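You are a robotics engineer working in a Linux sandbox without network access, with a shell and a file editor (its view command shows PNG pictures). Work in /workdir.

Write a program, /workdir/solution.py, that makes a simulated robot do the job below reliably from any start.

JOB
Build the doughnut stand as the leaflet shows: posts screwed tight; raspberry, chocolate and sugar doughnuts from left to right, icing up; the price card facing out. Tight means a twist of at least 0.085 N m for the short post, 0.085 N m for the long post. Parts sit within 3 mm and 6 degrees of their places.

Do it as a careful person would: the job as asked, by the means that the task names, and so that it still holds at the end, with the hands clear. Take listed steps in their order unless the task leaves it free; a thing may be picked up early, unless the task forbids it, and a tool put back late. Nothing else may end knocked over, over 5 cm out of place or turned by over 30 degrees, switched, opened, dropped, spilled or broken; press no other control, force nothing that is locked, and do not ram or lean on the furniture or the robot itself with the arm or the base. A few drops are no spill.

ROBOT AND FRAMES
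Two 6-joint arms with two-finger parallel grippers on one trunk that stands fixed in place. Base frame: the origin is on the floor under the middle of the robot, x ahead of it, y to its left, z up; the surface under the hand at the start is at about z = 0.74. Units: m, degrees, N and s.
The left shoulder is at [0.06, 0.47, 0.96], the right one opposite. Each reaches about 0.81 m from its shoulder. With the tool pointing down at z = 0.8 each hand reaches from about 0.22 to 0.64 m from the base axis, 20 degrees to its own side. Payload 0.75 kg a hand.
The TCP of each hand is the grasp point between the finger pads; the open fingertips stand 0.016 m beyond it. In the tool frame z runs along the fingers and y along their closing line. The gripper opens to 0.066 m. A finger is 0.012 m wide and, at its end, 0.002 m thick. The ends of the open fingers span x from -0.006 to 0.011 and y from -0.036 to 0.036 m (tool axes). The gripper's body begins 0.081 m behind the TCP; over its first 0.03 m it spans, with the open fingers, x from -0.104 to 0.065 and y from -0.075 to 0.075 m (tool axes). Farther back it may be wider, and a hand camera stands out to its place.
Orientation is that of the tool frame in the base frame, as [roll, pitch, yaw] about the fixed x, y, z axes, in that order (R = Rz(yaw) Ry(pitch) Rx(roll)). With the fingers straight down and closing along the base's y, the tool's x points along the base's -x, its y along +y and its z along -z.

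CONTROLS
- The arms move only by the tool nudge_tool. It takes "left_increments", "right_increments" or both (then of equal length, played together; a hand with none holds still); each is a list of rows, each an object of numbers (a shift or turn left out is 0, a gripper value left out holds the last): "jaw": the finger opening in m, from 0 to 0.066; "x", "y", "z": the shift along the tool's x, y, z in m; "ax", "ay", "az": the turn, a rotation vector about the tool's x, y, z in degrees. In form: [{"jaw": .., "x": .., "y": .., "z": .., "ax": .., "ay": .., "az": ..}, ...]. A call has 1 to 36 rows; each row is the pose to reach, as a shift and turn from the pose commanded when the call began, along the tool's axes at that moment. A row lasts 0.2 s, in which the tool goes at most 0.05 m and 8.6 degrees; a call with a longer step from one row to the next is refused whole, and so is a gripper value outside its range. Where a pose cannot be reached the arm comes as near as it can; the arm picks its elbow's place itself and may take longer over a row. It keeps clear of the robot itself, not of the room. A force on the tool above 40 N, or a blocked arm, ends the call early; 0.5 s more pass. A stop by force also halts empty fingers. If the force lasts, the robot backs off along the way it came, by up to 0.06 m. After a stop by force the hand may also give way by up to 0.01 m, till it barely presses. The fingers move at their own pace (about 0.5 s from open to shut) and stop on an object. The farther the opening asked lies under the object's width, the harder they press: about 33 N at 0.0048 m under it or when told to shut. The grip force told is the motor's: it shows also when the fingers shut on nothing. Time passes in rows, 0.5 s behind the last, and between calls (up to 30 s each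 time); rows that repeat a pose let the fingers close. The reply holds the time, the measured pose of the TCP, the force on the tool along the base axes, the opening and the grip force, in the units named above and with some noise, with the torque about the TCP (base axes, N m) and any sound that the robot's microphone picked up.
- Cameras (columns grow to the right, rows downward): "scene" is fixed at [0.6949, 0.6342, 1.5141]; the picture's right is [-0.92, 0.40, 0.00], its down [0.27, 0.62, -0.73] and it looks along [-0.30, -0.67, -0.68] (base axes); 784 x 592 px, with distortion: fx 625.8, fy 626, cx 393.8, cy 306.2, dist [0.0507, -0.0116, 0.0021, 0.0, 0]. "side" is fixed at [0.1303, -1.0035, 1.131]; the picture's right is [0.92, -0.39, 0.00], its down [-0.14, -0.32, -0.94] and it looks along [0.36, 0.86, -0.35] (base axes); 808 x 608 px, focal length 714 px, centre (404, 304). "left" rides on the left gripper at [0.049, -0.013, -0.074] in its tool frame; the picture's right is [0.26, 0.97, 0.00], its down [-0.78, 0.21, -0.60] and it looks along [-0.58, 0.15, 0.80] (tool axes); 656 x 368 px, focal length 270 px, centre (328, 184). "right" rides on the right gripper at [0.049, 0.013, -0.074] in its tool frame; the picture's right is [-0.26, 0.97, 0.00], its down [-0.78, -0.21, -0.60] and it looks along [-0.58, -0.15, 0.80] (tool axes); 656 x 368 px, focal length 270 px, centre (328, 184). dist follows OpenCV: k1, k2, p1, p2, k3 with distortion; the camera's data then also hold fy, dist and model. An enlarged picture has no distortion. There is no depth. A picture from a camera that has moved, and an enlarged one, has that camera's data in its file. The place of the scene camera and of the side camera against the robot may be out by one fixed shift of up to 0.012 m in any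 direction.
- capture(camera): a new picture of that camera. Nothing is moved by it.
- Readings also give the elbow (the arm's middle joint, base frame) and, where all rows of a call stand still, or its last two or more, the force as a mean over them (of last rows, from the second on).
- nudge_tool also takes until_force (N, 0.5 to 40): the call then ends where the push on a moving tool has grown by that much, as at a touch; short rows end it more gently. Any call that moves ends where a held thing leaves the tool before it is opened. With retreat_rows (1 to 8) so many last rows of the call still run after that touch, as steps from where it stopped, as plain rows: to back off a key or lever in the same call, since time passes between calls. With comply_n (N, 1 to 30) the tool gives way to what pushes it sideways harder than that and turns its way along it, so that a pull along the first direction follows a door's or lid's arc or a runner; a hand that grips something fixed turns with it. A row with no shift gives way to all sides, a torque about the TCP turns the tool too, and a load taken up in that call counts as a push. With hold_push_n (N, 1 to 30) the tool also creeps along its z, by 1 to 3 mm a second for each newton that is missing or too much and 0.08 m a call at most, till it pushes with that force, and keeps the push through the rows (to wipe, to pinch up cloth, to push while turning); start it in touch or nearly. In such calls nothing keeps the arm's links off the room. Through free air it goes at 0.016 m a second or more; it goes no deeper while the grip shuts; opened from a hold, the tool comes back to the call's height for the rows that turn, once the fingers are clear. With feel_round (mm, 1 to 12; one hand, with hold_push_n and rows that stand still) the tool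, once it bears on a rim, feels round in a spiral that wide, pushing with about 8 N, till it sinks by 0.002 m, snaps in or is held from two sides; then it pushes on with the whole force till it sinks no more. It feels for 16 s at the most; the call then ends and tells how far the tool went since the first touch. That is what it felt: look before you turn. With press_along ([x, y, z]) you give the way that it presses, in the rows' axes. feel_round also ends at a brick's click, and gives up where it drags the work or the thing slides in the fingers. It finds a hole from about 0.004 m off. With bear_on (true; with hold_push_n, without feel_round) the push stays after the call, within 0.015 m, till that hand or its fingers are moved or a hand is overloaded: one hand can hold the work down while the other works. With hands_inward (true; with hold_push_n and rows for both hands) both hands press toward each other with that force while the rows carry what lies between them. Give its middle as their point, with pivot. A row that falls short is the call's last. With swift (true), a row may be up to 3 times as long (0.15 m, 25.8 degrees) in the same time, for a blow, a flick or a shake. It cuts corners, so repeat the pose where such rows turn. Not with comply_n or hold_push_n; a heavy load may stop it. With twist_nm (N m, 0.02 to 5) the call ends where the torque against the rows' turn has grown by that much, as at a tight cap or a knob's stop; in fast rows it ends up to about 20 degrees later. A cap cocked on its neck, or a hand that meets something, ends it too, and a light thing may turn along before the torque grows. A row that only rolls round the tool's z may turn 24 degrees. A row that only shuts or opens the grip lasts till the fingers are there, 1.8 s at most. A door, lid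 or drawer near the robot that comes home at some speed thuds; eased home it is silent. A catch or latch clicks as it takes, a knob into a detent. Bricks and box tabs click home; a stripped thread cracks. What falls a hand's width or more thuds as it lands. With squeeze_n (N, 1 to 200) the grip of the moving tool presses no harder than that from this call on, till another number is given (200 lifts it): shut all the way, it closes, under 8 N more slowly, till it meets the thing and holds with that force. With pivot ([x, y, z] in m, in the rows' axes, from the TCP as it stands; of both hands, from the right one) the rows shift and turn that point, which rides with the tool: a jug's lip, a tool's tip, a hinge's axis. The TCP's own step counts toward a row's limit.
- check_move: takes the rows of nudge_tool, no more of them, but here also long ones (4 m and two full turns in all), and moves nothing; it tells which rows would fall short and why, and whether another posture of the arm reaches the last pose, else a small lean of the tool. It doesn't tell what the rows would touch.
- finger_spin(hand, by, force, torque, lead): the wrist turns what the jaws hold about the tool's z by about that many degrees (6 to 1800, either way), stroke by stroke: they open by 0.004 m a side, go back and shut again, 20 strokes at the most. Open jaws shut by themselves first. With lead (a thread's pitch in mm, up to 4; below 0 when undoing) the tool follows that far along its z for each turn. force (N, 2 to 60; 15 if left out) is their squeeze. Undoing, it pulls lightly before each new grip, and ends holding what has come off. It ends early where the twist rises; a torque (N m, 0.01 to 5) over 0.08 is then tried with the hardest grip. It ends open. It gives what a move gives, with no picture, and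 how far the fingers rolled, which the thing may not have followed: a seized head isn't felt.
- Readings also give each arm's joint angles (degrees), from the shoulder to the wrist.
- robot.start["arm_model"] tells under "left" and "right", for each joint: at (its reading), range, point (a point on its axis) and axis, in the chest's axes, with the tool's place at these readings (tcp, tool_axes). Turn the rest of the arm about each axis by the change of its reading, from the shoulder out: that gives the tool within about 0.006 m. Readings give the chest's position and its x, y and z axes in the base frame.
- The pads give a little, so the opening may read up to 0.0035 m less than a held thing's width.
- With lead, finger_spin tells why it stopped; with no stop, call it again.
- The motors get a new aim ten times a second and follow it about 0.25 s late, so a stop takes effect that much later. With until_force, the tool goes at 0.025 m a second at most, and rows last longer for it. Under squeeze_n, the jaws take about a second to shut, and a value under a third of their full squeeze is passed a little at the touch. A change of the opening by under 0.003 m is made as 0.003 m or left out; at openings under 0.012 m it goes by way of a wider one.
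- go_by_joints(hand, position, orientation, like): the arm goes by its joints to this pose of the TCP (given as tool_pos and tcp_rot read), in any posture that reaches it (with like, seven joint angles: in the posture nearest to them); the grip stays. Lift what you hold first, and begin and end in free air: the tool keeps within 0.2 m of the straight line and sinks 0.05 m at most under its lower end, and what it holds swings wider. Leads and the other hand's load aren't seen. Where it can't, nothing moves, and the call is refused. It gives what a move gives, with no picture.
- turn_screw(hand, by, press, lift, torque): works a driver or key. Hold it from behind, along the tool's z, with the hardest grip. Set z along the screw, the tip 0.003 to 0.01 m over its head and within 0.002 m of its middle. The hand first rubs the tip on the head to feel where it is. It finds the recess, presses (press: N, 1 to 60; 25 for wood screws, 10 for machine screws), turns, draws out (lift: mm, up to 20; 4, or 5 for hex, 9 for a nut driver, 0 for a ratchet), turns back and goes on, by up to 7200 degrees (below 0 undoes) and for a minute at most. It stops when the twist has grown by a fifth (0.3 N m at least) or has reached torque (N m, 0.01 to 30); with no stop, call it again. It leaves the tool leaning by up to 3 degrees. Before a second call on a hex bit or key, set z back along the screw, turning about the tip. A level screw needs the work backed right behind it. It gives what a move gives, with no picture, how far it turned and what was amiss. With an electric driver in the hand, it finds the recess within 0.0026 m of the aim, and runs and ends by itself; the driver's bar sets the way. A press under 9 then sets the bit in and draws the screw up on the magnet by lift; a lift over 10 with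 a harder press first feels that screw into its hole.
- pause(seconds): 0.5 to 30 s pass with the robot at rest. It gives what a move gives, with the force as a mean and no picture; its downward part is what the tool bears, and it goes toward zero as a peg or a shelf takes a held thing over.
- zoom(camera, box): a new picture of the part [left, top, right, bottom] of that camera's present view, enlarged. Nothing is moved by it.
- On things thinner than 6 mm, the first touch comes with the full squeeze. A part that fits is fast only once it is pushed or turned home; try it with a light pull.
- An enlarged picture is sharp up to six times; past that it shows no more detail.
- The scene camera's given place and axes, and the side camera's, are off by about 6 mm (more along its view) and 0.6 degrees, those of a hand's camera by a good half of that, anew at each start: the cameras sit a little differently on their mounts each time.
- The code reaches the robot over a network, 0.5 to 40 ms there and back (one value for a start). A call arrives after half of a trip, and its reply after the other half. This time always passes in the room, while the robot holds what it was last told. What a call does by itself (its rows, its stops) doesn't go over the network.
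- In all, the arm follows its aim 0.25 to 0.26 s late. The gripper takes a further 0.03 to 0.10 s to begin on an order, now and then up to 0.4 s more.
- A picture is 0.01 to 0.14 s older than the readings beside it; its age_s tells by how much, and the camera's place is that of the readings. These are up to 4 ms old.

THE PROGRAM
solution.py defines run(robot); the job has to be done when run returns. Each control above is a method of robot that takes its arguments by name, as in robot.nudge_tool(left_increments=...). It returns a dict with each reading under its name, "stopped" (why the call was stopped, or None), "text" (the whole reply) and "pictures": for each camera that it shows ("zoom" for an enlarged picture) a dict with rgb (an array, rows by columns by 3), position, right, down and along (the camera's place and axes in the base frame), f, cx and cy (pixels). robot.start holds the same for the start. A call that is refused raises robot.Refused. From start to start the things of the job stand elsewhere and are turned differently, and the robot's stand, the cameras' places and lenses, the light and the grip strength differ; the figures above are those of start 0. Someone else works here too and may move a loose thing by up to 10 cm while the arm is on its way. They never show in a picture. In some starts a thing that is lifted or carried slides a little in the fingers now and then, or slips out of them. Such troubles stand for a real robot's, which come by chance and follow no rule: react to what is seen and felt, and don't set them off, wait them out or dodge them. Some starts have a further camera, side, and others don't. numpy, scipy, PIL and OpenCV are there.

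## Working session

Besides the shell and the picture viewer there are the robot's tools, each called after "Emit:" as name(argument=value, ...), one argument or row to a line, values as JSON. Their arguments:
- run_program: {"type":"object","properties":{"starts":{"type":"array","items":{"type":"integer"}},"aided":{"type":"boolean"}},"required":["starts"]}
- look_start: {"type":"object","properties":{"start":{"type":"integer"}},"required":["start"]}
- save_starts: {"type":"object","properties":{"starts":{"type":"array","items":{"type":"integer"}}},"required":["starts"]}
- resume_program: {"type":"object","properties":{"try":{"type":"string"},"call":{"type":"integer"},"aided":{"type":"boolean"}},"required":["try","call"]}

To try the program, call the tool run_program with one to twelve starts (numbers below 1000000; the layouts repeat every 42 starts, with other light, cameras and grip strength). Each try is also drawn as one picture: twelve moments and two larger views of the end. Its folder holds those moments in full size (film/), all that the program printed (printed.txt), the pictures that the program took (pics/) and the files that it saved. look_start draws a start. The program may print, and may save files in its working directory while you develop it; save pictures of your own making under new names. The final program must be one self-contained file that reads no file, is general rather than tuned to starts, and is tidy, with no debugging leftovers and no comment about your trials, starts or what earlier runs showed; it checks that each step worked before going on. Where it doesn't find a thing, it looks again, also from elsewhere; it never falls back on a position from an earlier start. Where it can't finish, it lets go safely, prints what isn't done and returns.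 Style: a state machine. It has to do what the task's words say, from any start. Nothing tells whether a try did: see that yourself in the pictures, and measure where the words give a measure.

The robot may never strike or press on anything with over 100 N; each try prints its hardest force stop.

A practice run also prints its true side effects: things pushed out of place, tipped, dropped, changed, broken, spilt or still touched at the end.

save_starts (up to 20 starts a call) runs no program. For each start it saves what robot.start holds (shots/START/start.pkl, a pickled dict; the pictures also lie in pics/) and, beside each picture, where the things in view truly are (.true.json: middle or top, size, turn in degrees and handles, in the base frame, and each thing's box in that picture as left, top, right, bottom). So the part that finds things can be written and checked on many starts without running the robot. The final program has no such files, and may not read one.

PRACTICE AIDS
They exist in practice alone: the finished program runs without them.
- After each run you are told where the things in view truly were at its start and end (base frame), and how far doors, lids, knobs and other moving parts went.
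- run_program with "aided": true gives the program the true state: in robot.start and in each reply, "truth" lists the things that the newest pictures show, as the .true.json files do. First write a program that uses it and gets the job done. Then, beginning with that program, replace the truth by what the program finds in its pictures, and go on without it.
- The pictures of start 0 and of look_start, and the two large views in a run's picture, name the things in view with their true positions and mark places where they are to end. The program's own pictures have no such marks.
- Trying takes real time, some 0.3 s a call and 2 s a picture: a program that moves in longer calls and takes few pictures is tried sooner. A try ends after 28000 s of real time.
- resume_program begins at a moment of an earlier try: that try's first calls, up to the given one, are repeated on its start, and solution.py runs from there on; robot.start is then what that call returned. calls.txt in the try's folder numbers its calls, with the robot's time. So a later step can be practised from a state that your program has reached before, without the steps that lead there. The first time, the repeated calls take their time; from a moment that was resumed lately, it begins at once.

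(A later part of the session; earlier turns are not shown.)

Emit:
run_program(
  starts=[28,30,31,14,13,5,20,27],
  aided=true,
)

```text
start 28: the program ran to its end; ended at 2074 s after 1342 calls; force stops 0; side effects: none; picture: runs/039_start28/film.png
truly, at the start (base frame, m): marble stand base middle [0.56, 0.061, 0.762], turned -7.0 degrees; price card middle [0.48, 0.293, 0.775], turned -75.0 degrees; slate disc middle [0.595, 0.517, 0.744], turned -58.0 degrees; mini raspberry doughnut middle [0.446, -0.263, 0.756], turned 96.0 degrees; mini raspberry doughnut middle [0.63, -0.219, 0.756], turned 134.0 degrees; mini raspberry doughnut middle [0.354, -0.397, 0.756], turned -121.0 degrees; slate disc middle [0.48, 0.473, 0.744], turned -96.0 degrees; mini chocolate doughnut middle [0.343, -0.277, 0.756], turned 14.0 degrees; mini chocolate doughnut middle [0.522, -0.17, 0.756], turned 4.0 degrees; mini chocolate doughnut middle [0.539, -0.34, 0.756], turned 71.0 degrees; mini chocolate doughnut middle [0.437, -0.179, 0.756], turned 138.0 degrees; slate disc middle [0.39, 0.203, 0.744], turned 8.0 degrees; mini sugar doughnut middle [0.461, -0.397, 0.755], turned 89.0 degrees; mini sugar doughnut middle [0.716, -0.379, 0.75], turned -144.0 degrees; mini sugar doughnut middle [0.53, -0.255, 0.756], turned -21.0 degrees; short post middle [0.591, 0.309, 0.79], turned -88.0 degrees
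truly, at the end (base frame, m): marble stand base middle [0.43, 0.148, 0.762], turned -14.0 degrees; price card middle [0.418, 0.101, 0.791], turned -14.0 degrees; slate disc middle [0.435, 0.17, 0.772], turned -172.0 degrees; mini raspberry doughnut middle [0.352, 0.189, 0.787], turned 131.0 degrees; mini raspberry doughnut middle [0.352, 0.19, 0.829], turned -162.0 degrees; mini raspberry doughnut middle [0.353, 0.191, 0.808], turned -45.0 degrees; slate disc middle [0.352, 0.19, 0.772], turned -141.0 degrees; mini chocolate doughnut middle [0.434, 0.171, 0.808], turned 61.0 degrees; mini chocolate doughnut middle [0.435, 0.169, 0.85], turned -40.0 degrees; mini chocolate doughnut middle [0.435, 0.171, 0.829], turned 68.0 degrees; mini chocolate doughnut middle [0.434, 0.17, 0.787], turned 173.0 degrees; slate disc middle [0.517, 0.149, 0.772], turned -152.0 degrees; mini sugar doughnut middle [0.518, 0.149, 0.808], turned 21.0 degrees; mini sugar doughnut middle [0.517, 0.148, 0.829], turned 153.0 degrees; mini sugar doughnut middle [0.518, 0.149, 0.787], turned -86.0 degrees; short post middle [0.352, 0.19, 0.819], turned -134.0 degrees
311s Setback in DISCS: dropped on purpose
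950s Setback in DOUGHNUTS: dropped on purpose
1062s Setback in DOUGHNUTS: dropped on purpose
1328s Setback in DOUGHNUTS: dropped on purpose
2074s The doughnut stand is built.
calls 1342 t 2074.0 views 300 cpu 137 MB 482

start 30: the program ran to its end; ended at 2188 s after 1437 calls; force stops 0; side effects: none; picture: runs/039_start30/film.png
truly, at the start (base frame, m): marble stand base middle [0.496, -0.066, 0.762], turned -175.0 degrees; price card middle [0.318, 0.318, 0.775], turned -55.0 degrees; slate disc middle [0.41, 0.478, 0.744], turned 62.0 degrees; mini raspberry doughnut middle [0.428, -0.298, 0.756], turned 86.0 degrees; mini raspberry doughnut middle [0.631, -0.321, 0.756], turned 159.0 degrees; mini raspberry doughnut middle [0.342, -0.525, 0.75], turned 87.0 degrees; slate disc middle [0.417, 0.168, 0.744], turned -166.0 degrees; mini chocolate doughnut middle [0.343, -0.291, 0.756], turned -73.0 degrees; mini chocolate doughnut middle [0.527, -0.205, 0.756], turned 120.0 degrees; mini chocolate doughnut middle [0.506, -0.389, 0.756], turned 61.0 degrees; mini chocolate doughnut middle [0.434, -0.213, 0.756], turned 128.0 degrees; slate disc middle [0.324, 0.09, 0.744], turned 67.0 degrees; mini sugar doughnut middle [0.422, -0.382, 0.756], turned -165.0 degrees; mini sugar doughnut middle [0.653, -0.501, 0.75], turned -158.0 degrees; mini sugar doughnut middle [0.513, -0.304, 0.756], turned -31.0 degrees; short post middle [0.556, 0.218, 0.79], turned -110.0 degrees
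truly, at the end (base frame, m): marble stand base middle [0.382, 0.025, 0.762], turned 135.0 degrees; price card middle [0.318, 0.318, 0.775], turned -55.0 degrees; slate disc middle [0.306, 0.069, 0.772], turned -3.0 degrees; mini raspberry doughnut middle [0.426, -0.051, 0.808], turned 139.0 degrees; mini raspberry doughnut middle [0.426, -0.05, 0.829], turned -144.0 degrees; mini raspberry doughnut middle [0.427, -0.049, 0.787], turned 177.0 degrees; slate disc middle [0.426, -0.05, 0.772], turned -171.0 degrees; mini chocolate doughnut middle [0.365, 0.011, 0.829], turned -28.0 degrees; mini chocolate doughnut middle [0.367, 0.01, 0.787], turned -178.0 degrees; mini chocolate doughnut middle [0.366, 0.01, 0.85], turned 95.0 degrees; mini chocolate doughnut middle [0.365, 0.01, 0.808], turned 168.0 degrees; slate disc middle [0.365, 0.01, 0.772], turned 154.0 degrees; mini sugar doughnut middle [0.306, 0.069, 0.829], turned -179.0 degrees; mini sugar doughnut middle [0.304, 0.069, 0.787], turned -146.0 degrees; mini sugar doughnut middle [0.306, 0.069, 0.808], turned -45.0 degrees; short post middle [0.427, -0.05, 0.819], turned -156.0 degrees
201s Setback in PLACE_BASE: the left arm was stopped: stopped in row 5 (left hand): the held thing left the tool; t
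1332s Setback in DOUGHNUTS: dropped on purpose
1465s Setback in DOUGHNUTS: dropped on purpose
1740s Setback in CARD: no card can be brought to the stand
2188s Not done: the price card is not in its slot. Not done: the last inspection.
calls 1437 t 2188.5 views 357 cpu 124 MB 514

start 31: the program ran to its end; ended at 2230 s after 1482 calls; force stops 0; side effects: none; picture: runs/039_start31/film.png
truly, at the start (base frame, m): marble stand base middle [0.521, -0.025, 0.762], turned -55.0 degrees; price card middle [0.313, 0.256, 0.775], turned -85.0 degrees; slate disc middle [0.397, 0.254, 0.744], turned -161.0 degrees; mini raspberry doughnut middle [0.392, -0.361, 0.756], turned 90.0 degrees; mini raspberry doughnut middle [0.562, -0.36, 0.756], turned 157.0 degrees; mini raspberry doughnut middle [0.335, -0.577, 0.75], turned -160.0 degrees; slate disc middle [0.328, 0.133, 0.744], turned 13.0 degrees; mini chocolate doughnut middle [0.298, -0.356, 0.756], turned -29.0 degrees; mini chocolate doughnut middle [0.477, -0.276, 0.756], turned -2.0 degrees; mini chocolate doughnut middle [0.477, -0.446, 0.756], turned 65.0 degrees; mini chocolate doughnut middle [0.392, -0.276, 0.756], turned 132.0 degrees; slate disc middle [0.3, 0.362, 0.744], turned -25.0 degrees; mini sugar doughnut middle [0.392, -0.446, 0.756], turned -161.0 degrees; mini sugar doughnut middle [0.722, -0.459, 0.75], turned -31.0 degrees; mini sugar doughnut middle [0.477, -0.361, 0.756], turned -27.0 degrees; short post middle [0.538, 0.273, 0.79], turned -91.0 degrees
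truly, at the end (base frame, m): marble stand base middle [0.37, 0.018, 0.762], turned -66.0 degrees; price card middle [0.327, -0.001, 0.791], turned -66.0 degrees; slate disc middle [0.356, 0.105, 0.772], turned -178.0 degrees; mini raspberry doughnut middle [0.355, 0.105, 0.787], turned 124.0 degrees; mini raspberry doughnut middle [0.355, 0.106, 0.808], turned -82.0 degrees; mini raspberry doughnut middle [0.356, 0.105, 0.829], turned -68.0 degrees; slate disc middle [0.425, -0.05, 0.772], turned 36.0 degrees; mini chocolate doughnut middle [0.39, 0.027, 0.85], turned -45.0 degrees; mini chocolate doughnut middle [0.391, 0.027, 0.787], turned 36.0 degrees; mini chocolate doughnut middle [0.39, 0.027, 0.829], turned 127.0 degrees; mini chocolate doughnut middle [0.39, 0.027, 0.808], turned 171.0 degrees; slate disc middle [0.39, 0.028, 0.772], turned -171.0 degrees; mini sugar doughnut middle [0.426, -0.051, 0.787], turned -77.0 degrees; mini sugar doughnut middle [0.425, -0.05, 0.829], turned 48.0 degrees; mini sugar doughnut middle [0.425, -0.05, 0.808], turned 88.0 degrees; short post middle [0.356, 0.105, 0.819], turned -137.0 degrees
184s Setback in PLACE_BASE: dropped on purpose
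1205s Setback in DOUGHNUTS: dropped on purpose
1382s Setback in DOUGHNUTS: a raspberry is not where it was
1470s Setback in DOUGHNUTS: dropped on purpose
2230s The doughnut stand is built.
calls 1482 t 2230.4 views 298 cpu 137 MB 482

start 14: the program ran to its end; ended at 2619 s after 1703 calls; force stops 0; side effects: none; picture: runs/039_start14/film.png
truly, at the start (base frame, m): marble stand base middle [0.51, 0.04, 0.762], turned -80.0 degrees; price card middle [0.332, 0.248, 0.775], turned -79.0 degrees; slate disc middle [0.692, 0.286, 0.744], turned 6.0 degrees; mini raspberry doughnut middle [0.485, -0.258, 0.756], turned 86.0 degrees; mini raspberry doughnut middle [0.672, -0.258, 0.756], turned 92.0 degrees; mini raspberry doughnut middle [0.446, -0.504, 0.75], turned 103.0 degrees; slate disc middle [0.456, 0.349, 0.744], turned -122.0 degrees; mini chocolate doughnut middle [0.4, -0.252, 0.756], turned -73.0 degrees; mini chocolate doughnut middle [0.576, -0.179, 0.756], turned -6.0 degrees; mini chocolate doughnut middle [0.563, -0.349, 0.756], turned 61.0 degrees; mini chocolate doughnut middle [0.491, -0.173, 0.756], turned 128.0 degrees; slate disc middle [0.646, 0.132, 0.744], turned -99.0 degrees; mini sugar doughnut middle [0.479, -0.343, 0.756], turned -165.0 degrees; mini sugar doughnut middle [0.667, -0.405, 0.755], turned 96.0 degrees; mini sugar doughnut middle [0.57, -0.264, 0.756], turned -31.0 degrees; short post middle [0.598, 0.325, 0.79], turned -93.0 degrees
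truly, at the end (base frame, m): marble stand base middle [0.442, 0.169, 0.762], turned -102.0 degrees; price card middle [0.395, 0.178, 0.791], turned -102.0 degrees; slate disc middle [0.447, 0.081, 0.772], turned 44.0 degrees; mini raspberry doughnut middle [0.482, 0.247, 0.787], turned -47.0 degrees; mini raspberry doughnut middle [0.482, 0.247, 0.829], turned 138.0 degrees; mini raspberry doughnut middle [0.481, 0.247, 0.808], turned 168.0 degrees; slate disc middle [0.481, 0.247, 0.772], turned -95.0 degrees; mini chocolate doughnut middle [0.464, 0.165, 0.808], turned -48.0 degrees; mini chocolate doughnut middle [0.463, 0.164, 0.85], turned 31.0 degrees; mini chocolate doughnut middle [0.464, 0.165, 0.829], turned 132.0 degrees; mini chocolate doughnut middle [0.463, 0.164, 0.787], turned 128.0 degrees; slate disc middle [0.463, 0.165, 0.772], turned 153.0 degrees; mini sugar doughnut middle [0.447, 0.081, 0.808], turned 1.0 degrees; mini sugar doughnut middle [0.447, 0.079, 0.829], turned -82.0 degrees; mini sugar doughnut middle [0.447, 0.083, 0.787], turned 24.0 degrees; short post middle [0.447, 0.081, 0.819], turned -85.0 degrees
328s Setback in DISCS: the left arm was stopped: stopped in row 28 (left hand): the held thing left the tool; the c
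481s Setback in DISCS: the left arm was stopped: stopped in row 5 (left hand): the held thing left the tool; the co
632s Setback in DISCS: dropped on purpose
962s Setback in POSTS: dropped on purpose
2619s The doughnut stand is built.
calls 1703 t 2618.9 views 419 cpu 138 MB 523

start 13: the program ran to its end; ended at 1946 s after 1186 calls; force stops 0; side effects: none; picture: runs/039_start13/film.png
truly, at the start (base frame, m): marble stand base middle [0.356, 0.068, 0.762], turned -75.0 degrees; price card middle [0.297, 0.378, 0.775], turned -70.0 degrees; slate disc middle [0.42, 0.302, 0.744], turned 117.0 degrees; mini raspberry doughnut middle [0.433, -0.242, 0.756], turned 91.0 degrees; mini raspberry doughnut middle [0.657, -0.228, 0.754], turned 167.0 degrees; mini raspberry doughnut middle [0.338, -0.367, 0.756], turned 134.0 degrees; slate disc middle [0.408, 0.42, 0.744], turned -113.0 degrees; mini chocolate doughnut middle [0.348, -0.243, 0.756], turned -68.0 degrees; mini chocolate doughnut middle [0.516, -0.156, 0.756], turned -1.0 degrees; mini chocolate doughnut middle [0.519, -0.326, 0.756], turned 66.0 degrees; mini chocolate doughnut middle [0.431, -0.157, 0.756], turned 133.0 degrees; slate disc middle [0.623, 0.057, 0.744], turned -148.0 degrees; mini sugar doughnut middle [0.434, -0.327, 0.756], turned -160.0 degrees; mini sugar doughnut middle [0.735, -0.211, 0.75], turned -92.0 degrees; mini sugar doughnut middle [0.518, -0.241, 0.756], turned -26.0 degrees; short post middle [0.603, 0.253, 0.79], turned -127.0 degrees
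truly, at the end (base frame, m): marble stand base middle [0.365, 0.057, 0.762], turned -79.0 degrees; price card middle [0.318, 0.047, 0.791], turned -79.0 degrees; slate disc middle [0.387, 0.061, 0.772], turned -32.0 degrees; mini raspberry doughnut middle [0.368, 0.145, 0.787], turned 12.0 degrees; mini raspberry doughnut middle [0.37, 0.145, 0.829], turned -142.0 degrees; mini raspberry doughnut middle [0.37, 0.143, 0.808], turned 58.0 degrees; slate disc middle [0.37, 0.144, 0.772], turned -163.0 degrees; mini chocolate doughnut middle [0.386, 0.06, 0.85], turned 172.0 degrees; mini chocolate doughnut middle [0.387, 0.061, 0.808], turned 21.0 degrees; mini chocolate doughnut middle [0.387, 0.061, 0.829], turned 106.0 degrees; mini chocolate doughnut middle [0.386, 0.062, 0.787], turned 155.0 degrees; slate disc middle [0.403, -0.023, 0.772], turned -160.0 degrees; mini sugar doughnut middle [0.403, -0.024, 0.808], turned -118.0 degrees; mini sugar doughnut middle [0.403, -0.022, 0.829], turned 10.0 degrees; mini sugar doughnut middle [0.403, -0.023, 0.787], turned 15.0 degrees; short post middle [0.403, -0.022, 0.819], turned -169.0 degrees
322s Setback in DISCS: a disc is not where it was
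650s Setback in POSTS: dropped on purpose
1384s Setback in DOUGHNUTS: dropped on purpose
1736s Setback in DOUGHNUTS: dropped on purpose
1946s The doughnut stand is built.
calls 1186 t 1945.5 views 277 cpu 106 MB 509

start 5: the program ran to its end; ended at 2182 s after 1396 calls; force stops 0; side effects: none; picture: runs/039_start5/film.png
truly, at the start (base frame, m): marble stand base middle [0.427, 0.074, 0.762], turned -59.0 degrees; price card middle [0.357, 0.316, 0.775], turned -105.0 degrees; slate disc middle [0.513, 0.502, 0.744], turned 26.0 degrees; mini raspberry doughnut middle [0.472, -0.222, 0.756], turned 90.0 degrees; mini raspberry doughnut middle [0.706, -0.252, 0.752], turned -166.0 degrees; mini raspberry doughnut middle [0.399, -0.4, 0.75], turned -65.0 degrees; slate disc middle [0.411, 0.495, 0.744], turned -145.0 degrees; mini chocolate doughnut middle [0.387, -0.223, 0.756], turned -69.0 degrees; mini chocolate doughnut middle [0.557, -0.137, 0.756], turned -2.0 degrees; mini chocolate doughnut middle [0.557, -0.307, 0.756], turned 65.0 degrees; mini chocolate doughnut middle [0.472, -0.137, 0.756], turned 132.0 degrees; slate disc middle [0.615, 0.152, 0.744], turned 87.0 degrees; mini sugar doughnut middle [0.472, -0.307, 0.756], turned -161.0 degrees; mini sugar doughnut middle [0.688, -0.355, 0.754], turned -101.0 degrees; mini sugar doughnut middle [0.557, -0.222, 0.756], turned -27.0 degrees; short post middle [0.606, 0.375, 0.79], turned -91.0 degrees
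truly, at the end (base frame, m): marble stand base middle [0.358, 0.063, 0.762], turned -87.0 degrees; price card middle [0.311, 0.061, 0.791], turned -87.0 degrees; slate disc middle [0.376, 0.149, 0.772], turned -74.0 degrees; mini raspberry doughnut middle [0.376, 0.148, 0.787], turned 90.0 degrees; mini raspberry doughnut middle [0.378, 0.149, 0.829], turned -121.0 degrees; mini raspberry doughnut middle [0.377, 0.149, 0.808], turned -154.0 degrees; slate disc middle [0.379, 0.064, 0.772], turned -171.0 degrees; mini chocolate doughnut middle [0.38, 0.063, 0.85], turned -85.0 degrees; mini chocolate doughnut middle [0.381, 0.063, 0.829], turned 20.0 degrees; mini chocolate doughnut middle [0.379, 0.065, 0.808], turned 95.0 degrees; mini chocolate doughnut middle [0.379, 0.064, 0.787], turned 155.0 degrees; slate disc middle [0.384, -0.021, 0.772], turned 85.0 degrees; mini sugar doughnut middle [0.385, -0.022, 0.787], turned -118.0 degrees; mini sugar doughnut middle [0.385, -0.021, 0.829], turned -35.0 degrees; mini sugar doughnut middle [0.384, -0.02, 0.808], turned 15.0 degrees; short post middle [0.376, 0.148, 0.819], turned -170.0 degrees
288s Setback in DISCS: dropped on purpose
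420s Setback in DISCS: dropped on purpose
668s Setback in DISCS: dropped on purpose
864s Setback in POSTS: dropped on purpose
2182s The doughnut stand is built.
calls 1396 t 2182.1 views 316 cpu 115 MB 480

start 20: the program ran to its end; ended at 2974 s after 1803 calls; force stops 0; side effects: none; picture: runs/039_start20/film.png
truly, at the start (base frame, m): marble stand base middle [0.5, 0.03, 0.762], turned -90.0 degrees; price card middle [0.484, 0.25, 0.775], turned -79.0 degrees; slate disc middle [0.52, 0.35, 0.744], turned -122.0 degrees; mini raspberry doughnut middle [0.433, -0.267, 0.756], turned 88.0 degrees; mini raspberry doughnut middle [0.603, -0.273, 0.756], turned 155.0 degrees; mini raspberry doughnut middle [0.351, -0.491, 0.75], turned -157.0 degrees; slate disc middle [0.359, -0.016, 0.744], turned -162.0 degrees; mini chocolate doughnut middle [0.348, -0.264, 0.756], turned -71.0 degrees; mini chocolate doughnut middle [0.521, -0.185, 0.756], turned -4.0 degrees; mini chocolate doughnut middle [0.515, -0.355, 0.756], turned 63.0 degrees; mini chocolate doughnut middle [0.436, -0.182, 0.756], turned 130.0 degrees; slate disc middle [0.62, -0.033, 0.744], turned -16.0 degrees; mini sugar doughnut middle [0.43, -0.352, 0.756], turned -163.0 degrees; mini sugar doughnut middle [0.713, -0.351, 0.75], turned -2.0 degrees; mini sugar doughnut middle [0.518, -0.27, 0.756], turned -29.0 degrees; short post middle [0.645, 0.325, 0.79], turned -86.0 degrees
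truly, at the end (base frame, m): marble stand base middle [0.371, 0.041, 0.762], turned -85.0 degrees; price card middle [0.324, 0.038, 0.791], turned -85.0 degrees; slate disc middle [0.386, 0.128, 0.772], turned -157.0 degrees; mini raspberry doughnut middle [0.387, 0.128, 0.808], turned -173.0 degrees; mini raspberry doughnut middle [0.387, 0.128, 0.787], turned -178.0 degrees; mini raspberry doughnut middle [0.387, 0.128, 0.829], turned -158.0 degrees; slate disc middle [0.394, 0.043, 0.772], turned -102.0 degrees; mini chocolate doughnut middle [0.393, 0.045, 0.85], turned 173.0 degrees; mini chocolate doughnut middle [0.394, 0.045, 0.787], turned 21.0 degrees; mini chocolate doughnut middle [0.393, 0.044, 0.829], turned 95.0 degrees; mini chocolate doughnut middle [0.393, 0.044, 0.808], turned 145.0 degrees; slate disc middle [0.401, -0.041, 0.772], turned 129.0 degrees; mini sugar doughnut middle [0.401, -0.043, 0.787], turned -116.0 degrees; mini sugar doughnut middle [0.401, -0.041, 0.829], turned 44.0 degrees; mini sugar doughnut middle [0.401, -0.04, 0.808], turned 16.0 degrees; short post middle [0.386, 0.128, 0.819], turned -139.0 degrees
296s Setback in DISCS: dropped on purpose
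491s Setback in DISCS: dropped on purpose
1327s Setback in DOUGHNUTS: dropped on purpose
2076s Setback in DOUGHNUTS: no sugar can be brought to the stand
2974s Not done: 3 sugar doughnuts are not on their post. Not done: the last inspection.
calls 1803 t 2973.9 views 523 cpu 238 MB 665

start 27: the program ran to its end; ended at 2527 s after 1616 calls; force stops 0; side effects: mini chocolate broken; picture: runs/039_start27/film.png
truly, at the start (base frame, m): marble stand base middle [0.438, -0.009, 0.762], turned 83.0 degrees; price card middle [0.486, 0.347, 0.775], turned -89.0 degrees; slate disc middle [0.515, 0.236, 0.744], turned 157.0 degrees; mini raspberry doughnut middle [0.494, -0.318, 0.756], turned 91.0 degrees; mini raspberry doughnut middle [0.664, -0.313, 0.756], turned 158.0 degrees; mini raspberry doughnut middle [0.398, -0.412, 0.756], turned 146.0 degrees; slate disc middle [0.742, 0.254, 0.744], turned 103.0 degrees; mini chocolate doughnut middle [0.395, -0.29, 0.756], turned 131.0 degrees; mini chocolate doughnut middle [0.577, -0.231, 0.756], turned -1.0 degrees; mini chocolate doughnut middle [0.581, -0.4, 0.756], turned 66.0 degrees; mini chocolate doughnut middle [0.492, -0.233, 0.756], turned 133.0 degrees; slate disc middle [0.592, 0.06, 0.744], turned -6.0 degrees; mini sugar doughnut middle [0.496, -0.403, 0.756], turned -160.0 degrees; mini sugar doughnut middle [0.571, -0.504, 0.75], turned -55.0 degrees; mini sugar doughnut middle [0.579, -0.316, 0.756], turned -26.0 degrees; short post middle [0.64, 0.306, 0.79], turned -90.0 degrees
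truly, at the end (base frame, m): marble stand base middle [0.468, 0.258, 0.762], turned 66.0 degrees; price card middle [0.537, 0.424, 0.775], turned -89.0 degrees; slate disc middle [0.414, 0.189, 0.772], turned -98.0 degrees; mini raspberry doughnut middle [0.413, 0.188, 0.808], turned 69.0 degrees; mini raspberry doughnut middle [0.415, 0.192, 0.829], turned 156.0 degrees; mini raspberry doughnut middle [0.415, 0.189, 0.787], turned 171.0 degrees; slate disc middle [0.483, 0.345, 0.772], turned -92.0 degrees; mini chocolate doughnut middle [0.447, 0.269, 0.787], turned 128.0 degrees; mini chocolate doughnut middle [0.447, 0.267, 0.808], turned -8.0 degrees; mini chocolate doughnut middle [0.446, 0.268, 0.829], turned 104.0 degrees; mini chocolate doughnut middle [0.58, 0.219, 0.748], turned -165.0 degrees; slate disc middle [0.448, 0.266, 0.772], turned 9.0 degrees; mini sugar doughnut middle [0.496, -0.403, 0.756], turned -160.0 degrees; mini sugar doughnut middle [0.571, -0.504, 0.75], turned -55.0 degrees; mini sugar doughnut middle [0.579, -0.316, 0.756], turned -26.0 degrees; short post middle [0.413, 0.189, 0.819], turned -127.0 degrees
258s Setback in DISCS: dropped on purpose
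355s Setback in DISCS: dropped on purpose
530s Setback in DISCS: dropped on purpose
683s Setback in TIDY: dropped on purpose
2527s Not done: 1 chocolate doughnuts are not on their post. Not done: 3 sugar doughnuts are not on their post. Not 
calls 1616 t 2526.6 views 432 cpu 160 MB 572
```

```bash
cd /workdir; F='veins\|   fit\|   held \|== call\|press\|picked\|find_base\|roll\|play\|hauled'; grep -v "$F" runs/039_start30/trace.txt | awk '{t=$1+0} t<330 || (t>1700 && t<1900)' | cut -c1-230 | head -50
```

```text
0s c0 v-1 survey
29s c21 v8 calibrate
65s c38 v16 calibrated 0.81 8
101s c58 v25 calibrate
141s c75 v33 calibrated 0.96 16
141s c75 v33 bench {'disc': 3, 'card': 1, 'raspberry': 3, 'chocolate': 4, 'sugar': 3, 'short post': 0, 'long post': 0} base [495.  -69.2] -175
162s c82 v36 posts ['long post', 'short post', 'short post'] [[], [], []]
177s c89 v39 study True raspberry [ 627.9 -324.3  756.5] lean 0 to 0 {'name': 'mini raspberry doughnut', 'centre': [0.631, -0.321, 0.756], 'size': [0.056, 0.053, 0.021], 'yaw': 159.0, 'tilt': 0, 'foot_top_z': [0.746, 0.767]}
177s c89 v39 ferry
191s c92 v40 pick left disc [324.  84. 740.] tilt 0 az -60
201s c100 v42 STOP stopped in row 5 (left hand): the held thing left the tool; the commanded pose is now the measured one
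201s c100 v42 PRINT Setback in PLACE_BASE: the left arm was stopped: stopped in row 5 (left hand): the held thing left the tool; the commanded pose is now the measured one
201s c100 v42    at send < send < follow < line < pick < ferry < place_base < work
207s c104 v42 survey
266s c145 v61 bench {'disc': 3, 'card': 1, 'raspberry': 3, 'chocolate': 4, 'sugar': 3, 'short post': 0, 'long post': 0} base [494.9 -69.4] -175
283s c152 v64 posts ['long post', 'short post', 'short post'] [[], [], []]
299s c159 v67 study True raspberry [ 627.7 -324.5  756.5] lean 0 to 0 {'name': 'mini raspberry doughnut', 'centre': [0.631, -0.321, 0.756], 'size': [0.056, 0.053, 0.021], 'yaw': 159.0, 'tilt': 0, 'foot_top_z': [0.746, 0.767]}
299s c159 v67 ferry
312s c162 v68 pick left disc [324.  92. 740.] tilt 0 az -60
323s c171 v71 set_down [452. 276. 740.]
1702s c1108 v218    stack 2 2 sugar [ 0.1 -0.5] true [-0.2 -0.3]
1702s c1108 v218 pick right sugar [ 416. -384.  746.] tilt 10 az 20
1720s c1120 v221 thread_ring 2
1740s c1135 v223    stack 2 3 sugar [ 0.6 -0.1] true [-0.2 -0.3]
1740s c1135 v223 PRINT Setback in CARD: no card can be brought to the stand
1740s c1135 v223    at fetch < card < work
1744s c1138 v223 survey
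1802s c1178 v242 bench {'disc': 0, 'card': 1, 'raspberry': 0, 'chocolate': 0, 'sugar': 0, 'short post': 0, 'long post': 0} base [381.2  22.1] 135
1802s c1178 v242 PRINT Setback in CARD: no card can be brought to the stand
1802s c1178 v242    at fetch < card < work
1808s c1181 v242 survey
1865s c1221 v261 bench {'disc': 0, 'card': 1, 'raspberry': 0, 'chocolate': 0, 'sugar': 0, 'short post': 0, 'long post': 0} base [381.   22.1] 135
1865s c1221 v261 PRINT Setback in CARD: no card can be brought to the stand
1865s c1221 v261    at fetch < card < work
1871s c1224 v261 survey
Not done: the last inspection.
```

```bash
cd /workdir && F='veins\|   fit\|   held \|== call\|press\|picked\|find_base\|roll\|play\|hauled'; grep -v "$F" runs/039_start20/trace.txt | awk '{t=$1+0} t>1800 && t<2250' | cut -c1-260 | head -50
```

```text
1816s c1151 v247 thread_ring 2
1838s c1167 v249    stack 2 3 sugar [2.2 0.6] true [2.3 2.4]
1850s c1173 v250    retaken True right tilt 0 0.051
1860s c1179 v251    stack 2 3 sugar [ 0.9 -0.4] true [0.3 0.4]
1860s c1179 v251 pick left card [484. 248. 752.] tilt 0 az -80
1886s c1194 v256 insert_card
1933s c1238 v263 card [-0.6  0.2 -1.2  0.5  0.  -0. ]
1940s c1243 v265    stack 0 3 raspberry [-0.1 -0. ] true [1.2 0.1]
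1950s c1248 v267    stack 1 4 chocolate [0.2 2.1] true [-0.5  1.5]
1959s c1251 v268    stack 2 0 None None true None
1959s c1251 v268 survey
2011s c1290 v287 bench {'disc': 0, 'card': 0, 'raspberry': 0, 'chocolate': 0, 'sugar': 0, 'short post': 0, 'long post': 0} base [369.7  42.3] -85
2041s c1303 v293 seek sugar [array([768. ,  56. , 790.5]), array([ 928. , -612. ,  778.5]), array([780. ,  56. , 778.5])]
2054s c1309 v296 study True sugar [766.6  54.5 799. ] lean 58 to -169 {'name': 'mini chocolate doughnut', 'centre': [0.394, 0.045, 0.787], 'size': [0.056, 0.053, 0.021], 'yaw': 21.0, 'tilt': 0, 'foot_top_z': [0.777, 0.798]}
2054s c1309 v296 seek sugar [array([760. ,  20. , 790.5]), array([ 928. , -612. ,  778.5]), array([772. ,  20. , 778.5])]
2068s c1315 v299 study True sugar [766.7  21.9 799.7] lean 54 to -169 {'name': 'mini sugar doughnut', 'centre': [0.401, -0.04, 0.808], 'size': [0.056, 0.053, 0.021], 'yaw': 16.0, 'tilt': 0, 'foot_top_z': [0.798, 0.819]}
2068s c1315 v299 seek sugar [array([ 928. , -612. ,  778.5]), array([800. ,  44. , 752.5]), array([800. ,  44. , 764.5])]
2076s c1316 v299 study False sugar [ 928.  -612.   778.5] lean 0 to 0 {'name': 'mini sugar doughnut', 'centre': [0.401, -0.043, 0.787], 'size': [0.056, 0.053, 0.021], 'yaw': -116.0, 'tilt': 0, 'foot_top_z': [0.777, 0.798]}
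2076s c1316 v299 study False sugar [800.   44.  752.5] lean 0 to 0 {'name': 'slate disc', 'centre': [0.394, 0.043, 0.772], 'size': [0.058, 0.058, 0.009], 'yaw': -102.0, 'tilt': 0, 'foot_top_z': [0.768, 0.777]}
2076s c1316 v299 study False sugar [800.   44.  764.5] lean 0 to 0 {'name': 'slate disc', 'centre': [0.394, 0.043, 0.772], 'size': [0.058, 0.058, 0.009], 'yaw': -102.0, 'tilt': 0, 'foot_top_z': [0.768, 0.777]}
2076s c1316 v299 PRINT Setback in DOUGHNUTS: no sugar can be brought to the stand
2076s c1316 v299    at fetch < doughnuts < work
2082s c1319 v299 survey
2132s c1358 v318 bench {'disc': 0, 'card': 0, 'raspberry': 0, 'chocolate': 0, 'sugar': 0, 'short post': 0, 'long post': 0} base [370.2  42.2] -85
2168s c1372 v324 seek sugar [array([768. ,  56. , 790.5]), array([776. ,  52. , 778.5]), array([ 924. , -568. ,  790.5])]
2182s c1378 v327 study True sugar [769.9  53.9 801.2] lean 62 to -171 {'name': 'mini chocolate doughnut', 'centre': [0.394, 0.045, 0.787], 'size': [0.056, 0.053, 0.021], 'yaw': 21.0, 'tilt': 0, 'foot_top_z': [0.777, 0.798]}
2182s c1378 v327 seek sugar [array([760. ,  20. , 790.5]), array([772. ,  20. , 778.5]), array([ 924. , -568. ,  790.5])]
2196s c1384 v330 study True sugar [765.1  21.7 794.7] lean 22 to -150 {'name': 'mini sugar doughnut', 'centre': [0.401, -0.04, 0.808], 'size': [0.056, 0.053, 0.021], 'yaw': 16.0, 'tilt': 0, 'foot_top_z': [0.798, 0.819]}
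2196s c1384 v330 seek sugar [array([752. ,  56. , 790.5]), array([ 924. , -568. ,  790.5]), array([800. ,  40. , 764.5])]
2209s c1390 v333 study True sugar [761.2  54.8 799. ] lean 49 to 174 {'name': 'mini chocolate doughnut', 'centre': [0.394, 0.045, 0.787], 'size': [0.056, 0.053, 0.021], 'yaw': 21.0, 'tilt': 0, 'foot_top_z': [0.777, 0.798]}
2209s c1390 v333 PRINT Setback in DOUGHNUTS: no sugar can be brought to the stand
2209s c1390 v333    at fetch < doughnuts < work
2218s c1393 v333 survey
```

```bash
cd /workdir && F='veins\|   fit\|   held \|== call\|press\|picked\|find_base\|roll\|play\|hauled'; grep -v "$F" runs/039_start27/trace.txt | awk '{t=$1+0} t>1600' | cut -c1-260 | head -70
```

```text
1603s c1061 v243    stack 0 2 raspberry [-1.2 -0.5] true [-1.7 -1.1]
1603s c1061 v243 pick right raspberry [ 664. -316.  746.] tilt 20 az 10
1619s c1071 v246 thread_ring 0
1641s c1088 v248    stack 0 3 raspberry [-1.8 -1.5] true [-0.7 -1.1]
1656s c1097 v249    retaken True right tilt 0 0.0469
1667s c1106 v250    stack 0 3 raspberry [-0.  -0.3] true [0.3 0.9]
1667s c1106 v250 pick right chocolate [ 492. -236.  746.] tilt 20 az 30
1687s c1117 v253 thread_ring 1
1712s c1135 v255    stack 1 1 chocolate [1.5 0.6] true [-0.  -0.1]
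1738s c1146 v256 PRINT Setback in CENTRE: the fingers missed the doughnut on its post
1738s c1146 v256    at retake_ring < centre < work
1743s c1149 v256 survey
1805s c1190 v275 bench {'disc': 0, 'card': 1, 'raspberry': 0, 'chocolate': 3, 'sugar': 3, 'short post': 0, 'long post': 0} base [469.2 254.3] 66
1818s c1193 v276 PRINT Setback in CENTRE: the doughnut on the post does not show clearly
1818s c1193 v276    at top_ring < read_stack < centre < work
1823s c1196 v276 survey
1876s c1235 v295 bench {'disc': 0, 'card': 1, 'raspberry': 0, 'chocolate': 3, 'sugar': 3, 'short post': 0, 'long post': 0} base [469.6 254.4] 66
1888s c1238 v296    stack 1 0 None None true None
1888s c1238 v296 ferry
1901s c1241 v297 pick right chocolate [ 396. -292.  746.] tilt 10 az 30
1913s c1250 v300 set_down [376.   8. 740.]
1922s c1256 v300 pick left chocolate [376.5  10.8 740. ] tilt 0 az -50
1945s c1267 v303 thread_ring 1
1961s c1276 v305    stack 1 1 chocolate [0.4 1.2] true [-1.   1.5]
1961s c1276 v305 ferry
1972s c1279 v306 pick right chocolate [ 576. -236.  746.] tilt 10 az 40
1986s c1291 v309 set_down [392.  20. 740.]
1996s c1297 v309 pick left chocolate [390.8  19.2 740. ] tilt 0 az -50
2018s c1308 v312 thread_ring 1
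2039s c1324 v314    stack 1 2 chocolate [-1.7 -1. ] true [-2.  -0.5]
2052s c1333 v315    retaken True left tilt 0 0.0479
2058s c1338 v316    stack 1 2 chocolate [-0.5 -0.2] true [-1.   0.5]
2058s c1338 v316 ferry
2069s c1341 v317 pick right chocolate [ 580. -404.  746.] tilt 10 az 40
2083s c1353 v320 set_down [376.   8. 740.]
2093s c1359 v320 pick left chocolate [373.4   7.9 740. ] tilt 0 az -50
2116s c1372 v323 thread_ring 1
2132s c1383 v325    stack 1 3 chocolate [-0.7  0.8] true [-2.   1.5]
2132s c1383 v325 PRINT Setback in DOUGHNUTS: no chocolate is in sight
2132s c1383 v325    at fetch < doughnuts < work
2137s c1386 v325 survey
2190s c1425 v344 bench {'disc': 0, 'card': 1, 'raspberry': 0, 'chocolate': 0, 'sugar': 3, 'short post': 0, 'long post': 0} base [469.4 254.3] 66
2219s c1438 v350 seek chocolate [array([800. ,  72. , 790.5]), array([828. ,  56. , 764.5]), array([836. ,  52. , 752.5])]
2232s c1444 v353 study True chocolate [787.6  75.1 803.9] lean 17 to -63 {'name': 'mini chocolate doughnut', 'centre': [0.58, 0.219, 0.748], 'size': [0.056, 0.053, 0.021], 'yaw': -165.0, 'tilt': 180, 'foot_top_z': [0.738, 0.759]}
2232s c1444 v353 PRINT Setback in DOUGHNUTS: no chocolate can be brought to the stand
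2232s c1444 v353    at fetch < doughnuts < work
2239s c1447 v353 survey
2298s c1488 v373 bench {'disc': 0, 'card': 1, 'raspberry': 0, 'chocolate': 0, 'sugar': 3, 'short post': 0, 'long post': 0} base [470.2 255.8] 66
2316s c1495 v376 seek chocolate [array([796. ,  72. , 790.5]), array([828. ,  56. , 764.5]), array([796. ,  72. , 778.5])]
2329s c1501 v379 study True chocolate [799.7  72.8 801.7] lean 59 to -162 {'name': 'mini chocolate doughnut', 'centre': [0.58, 0.219, 0.748], 'size': [0.056, 0.053, 0.021], 'yaw': -165.0, 'tilt': 180, 'foot_top_z': [0.738, 0.759]}
2329s c1501 v379 PRINT Setback in DOUGHNUTS: no chocolate can be brought to the stand
2329s c1501 v379    at fetch < doughnuts < work
2335s c1504 v379 survey
2394s c1545 v399 bench {'disc': 0, 'card': 1, 'raspberry': 0, 'chocolate': 0, 'sugar': 3, 'short post': 0, 'long post': 0} base [471.1 255.4] 66
2411s c1552 v402 seek chocolate [array([796. ,  72. , 790.5]), array([796. ,  72. , 778.5]), array([812. ,  60. , 764.5])]
2424s c1558 v405 study True chocolate [787.   74.9 804.4] lean 16 to -62 {'name': 'mini chocolate doughnut', 'centre': [0.58, 0.219, 0.748], 'size': [0.056, 0.053, 0.021], 'yaw': -165.0, 'tilt': 180, 'foot_top_z': [0.738, 0.759]}
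2424s c1558 v405 PRINT Setback in DOUGHNUTS: no chocolate can be brought to the stand
2424s c1558 v405    at fetch < doughnuts < work
2430s c1561 v405 survey
2488s c1602 v425 bench {'disc': 0, 'card': 1, 'raspberry': 0, 'chocolate': 0, 'sugar': 3, 'short post': 0, 'long post': 0} base [470.9 255.9] 66
2506s c1609 v428 seek chocolate [array([796. ,  72. , 790.5]), array([832. ,  52. , 764.5]), array([796. ,  72. , 778.5])]
2519s c1615 v431 study True chocolate [786.6  75.1 804.4] lean 17 to -66 {'name': 'mini chocolate doughnut', 'centre': [0.58, 0.219, 0.748], 'size': [0.056, 0.053, 0.021], 'yaw': -165.0, 'tilt': 180, 'foot_top_z': [0.738, 0.759]}
2519s c1615 v431 PRINT Setback in DOUGHNUTS: no chocolate can be brought to the stand
2519s c1615 v431    at fetch < doughnuts < work
2527s c1616 v431 PRINT Not done: 1 chocolate doughnuts are not on their post.
```

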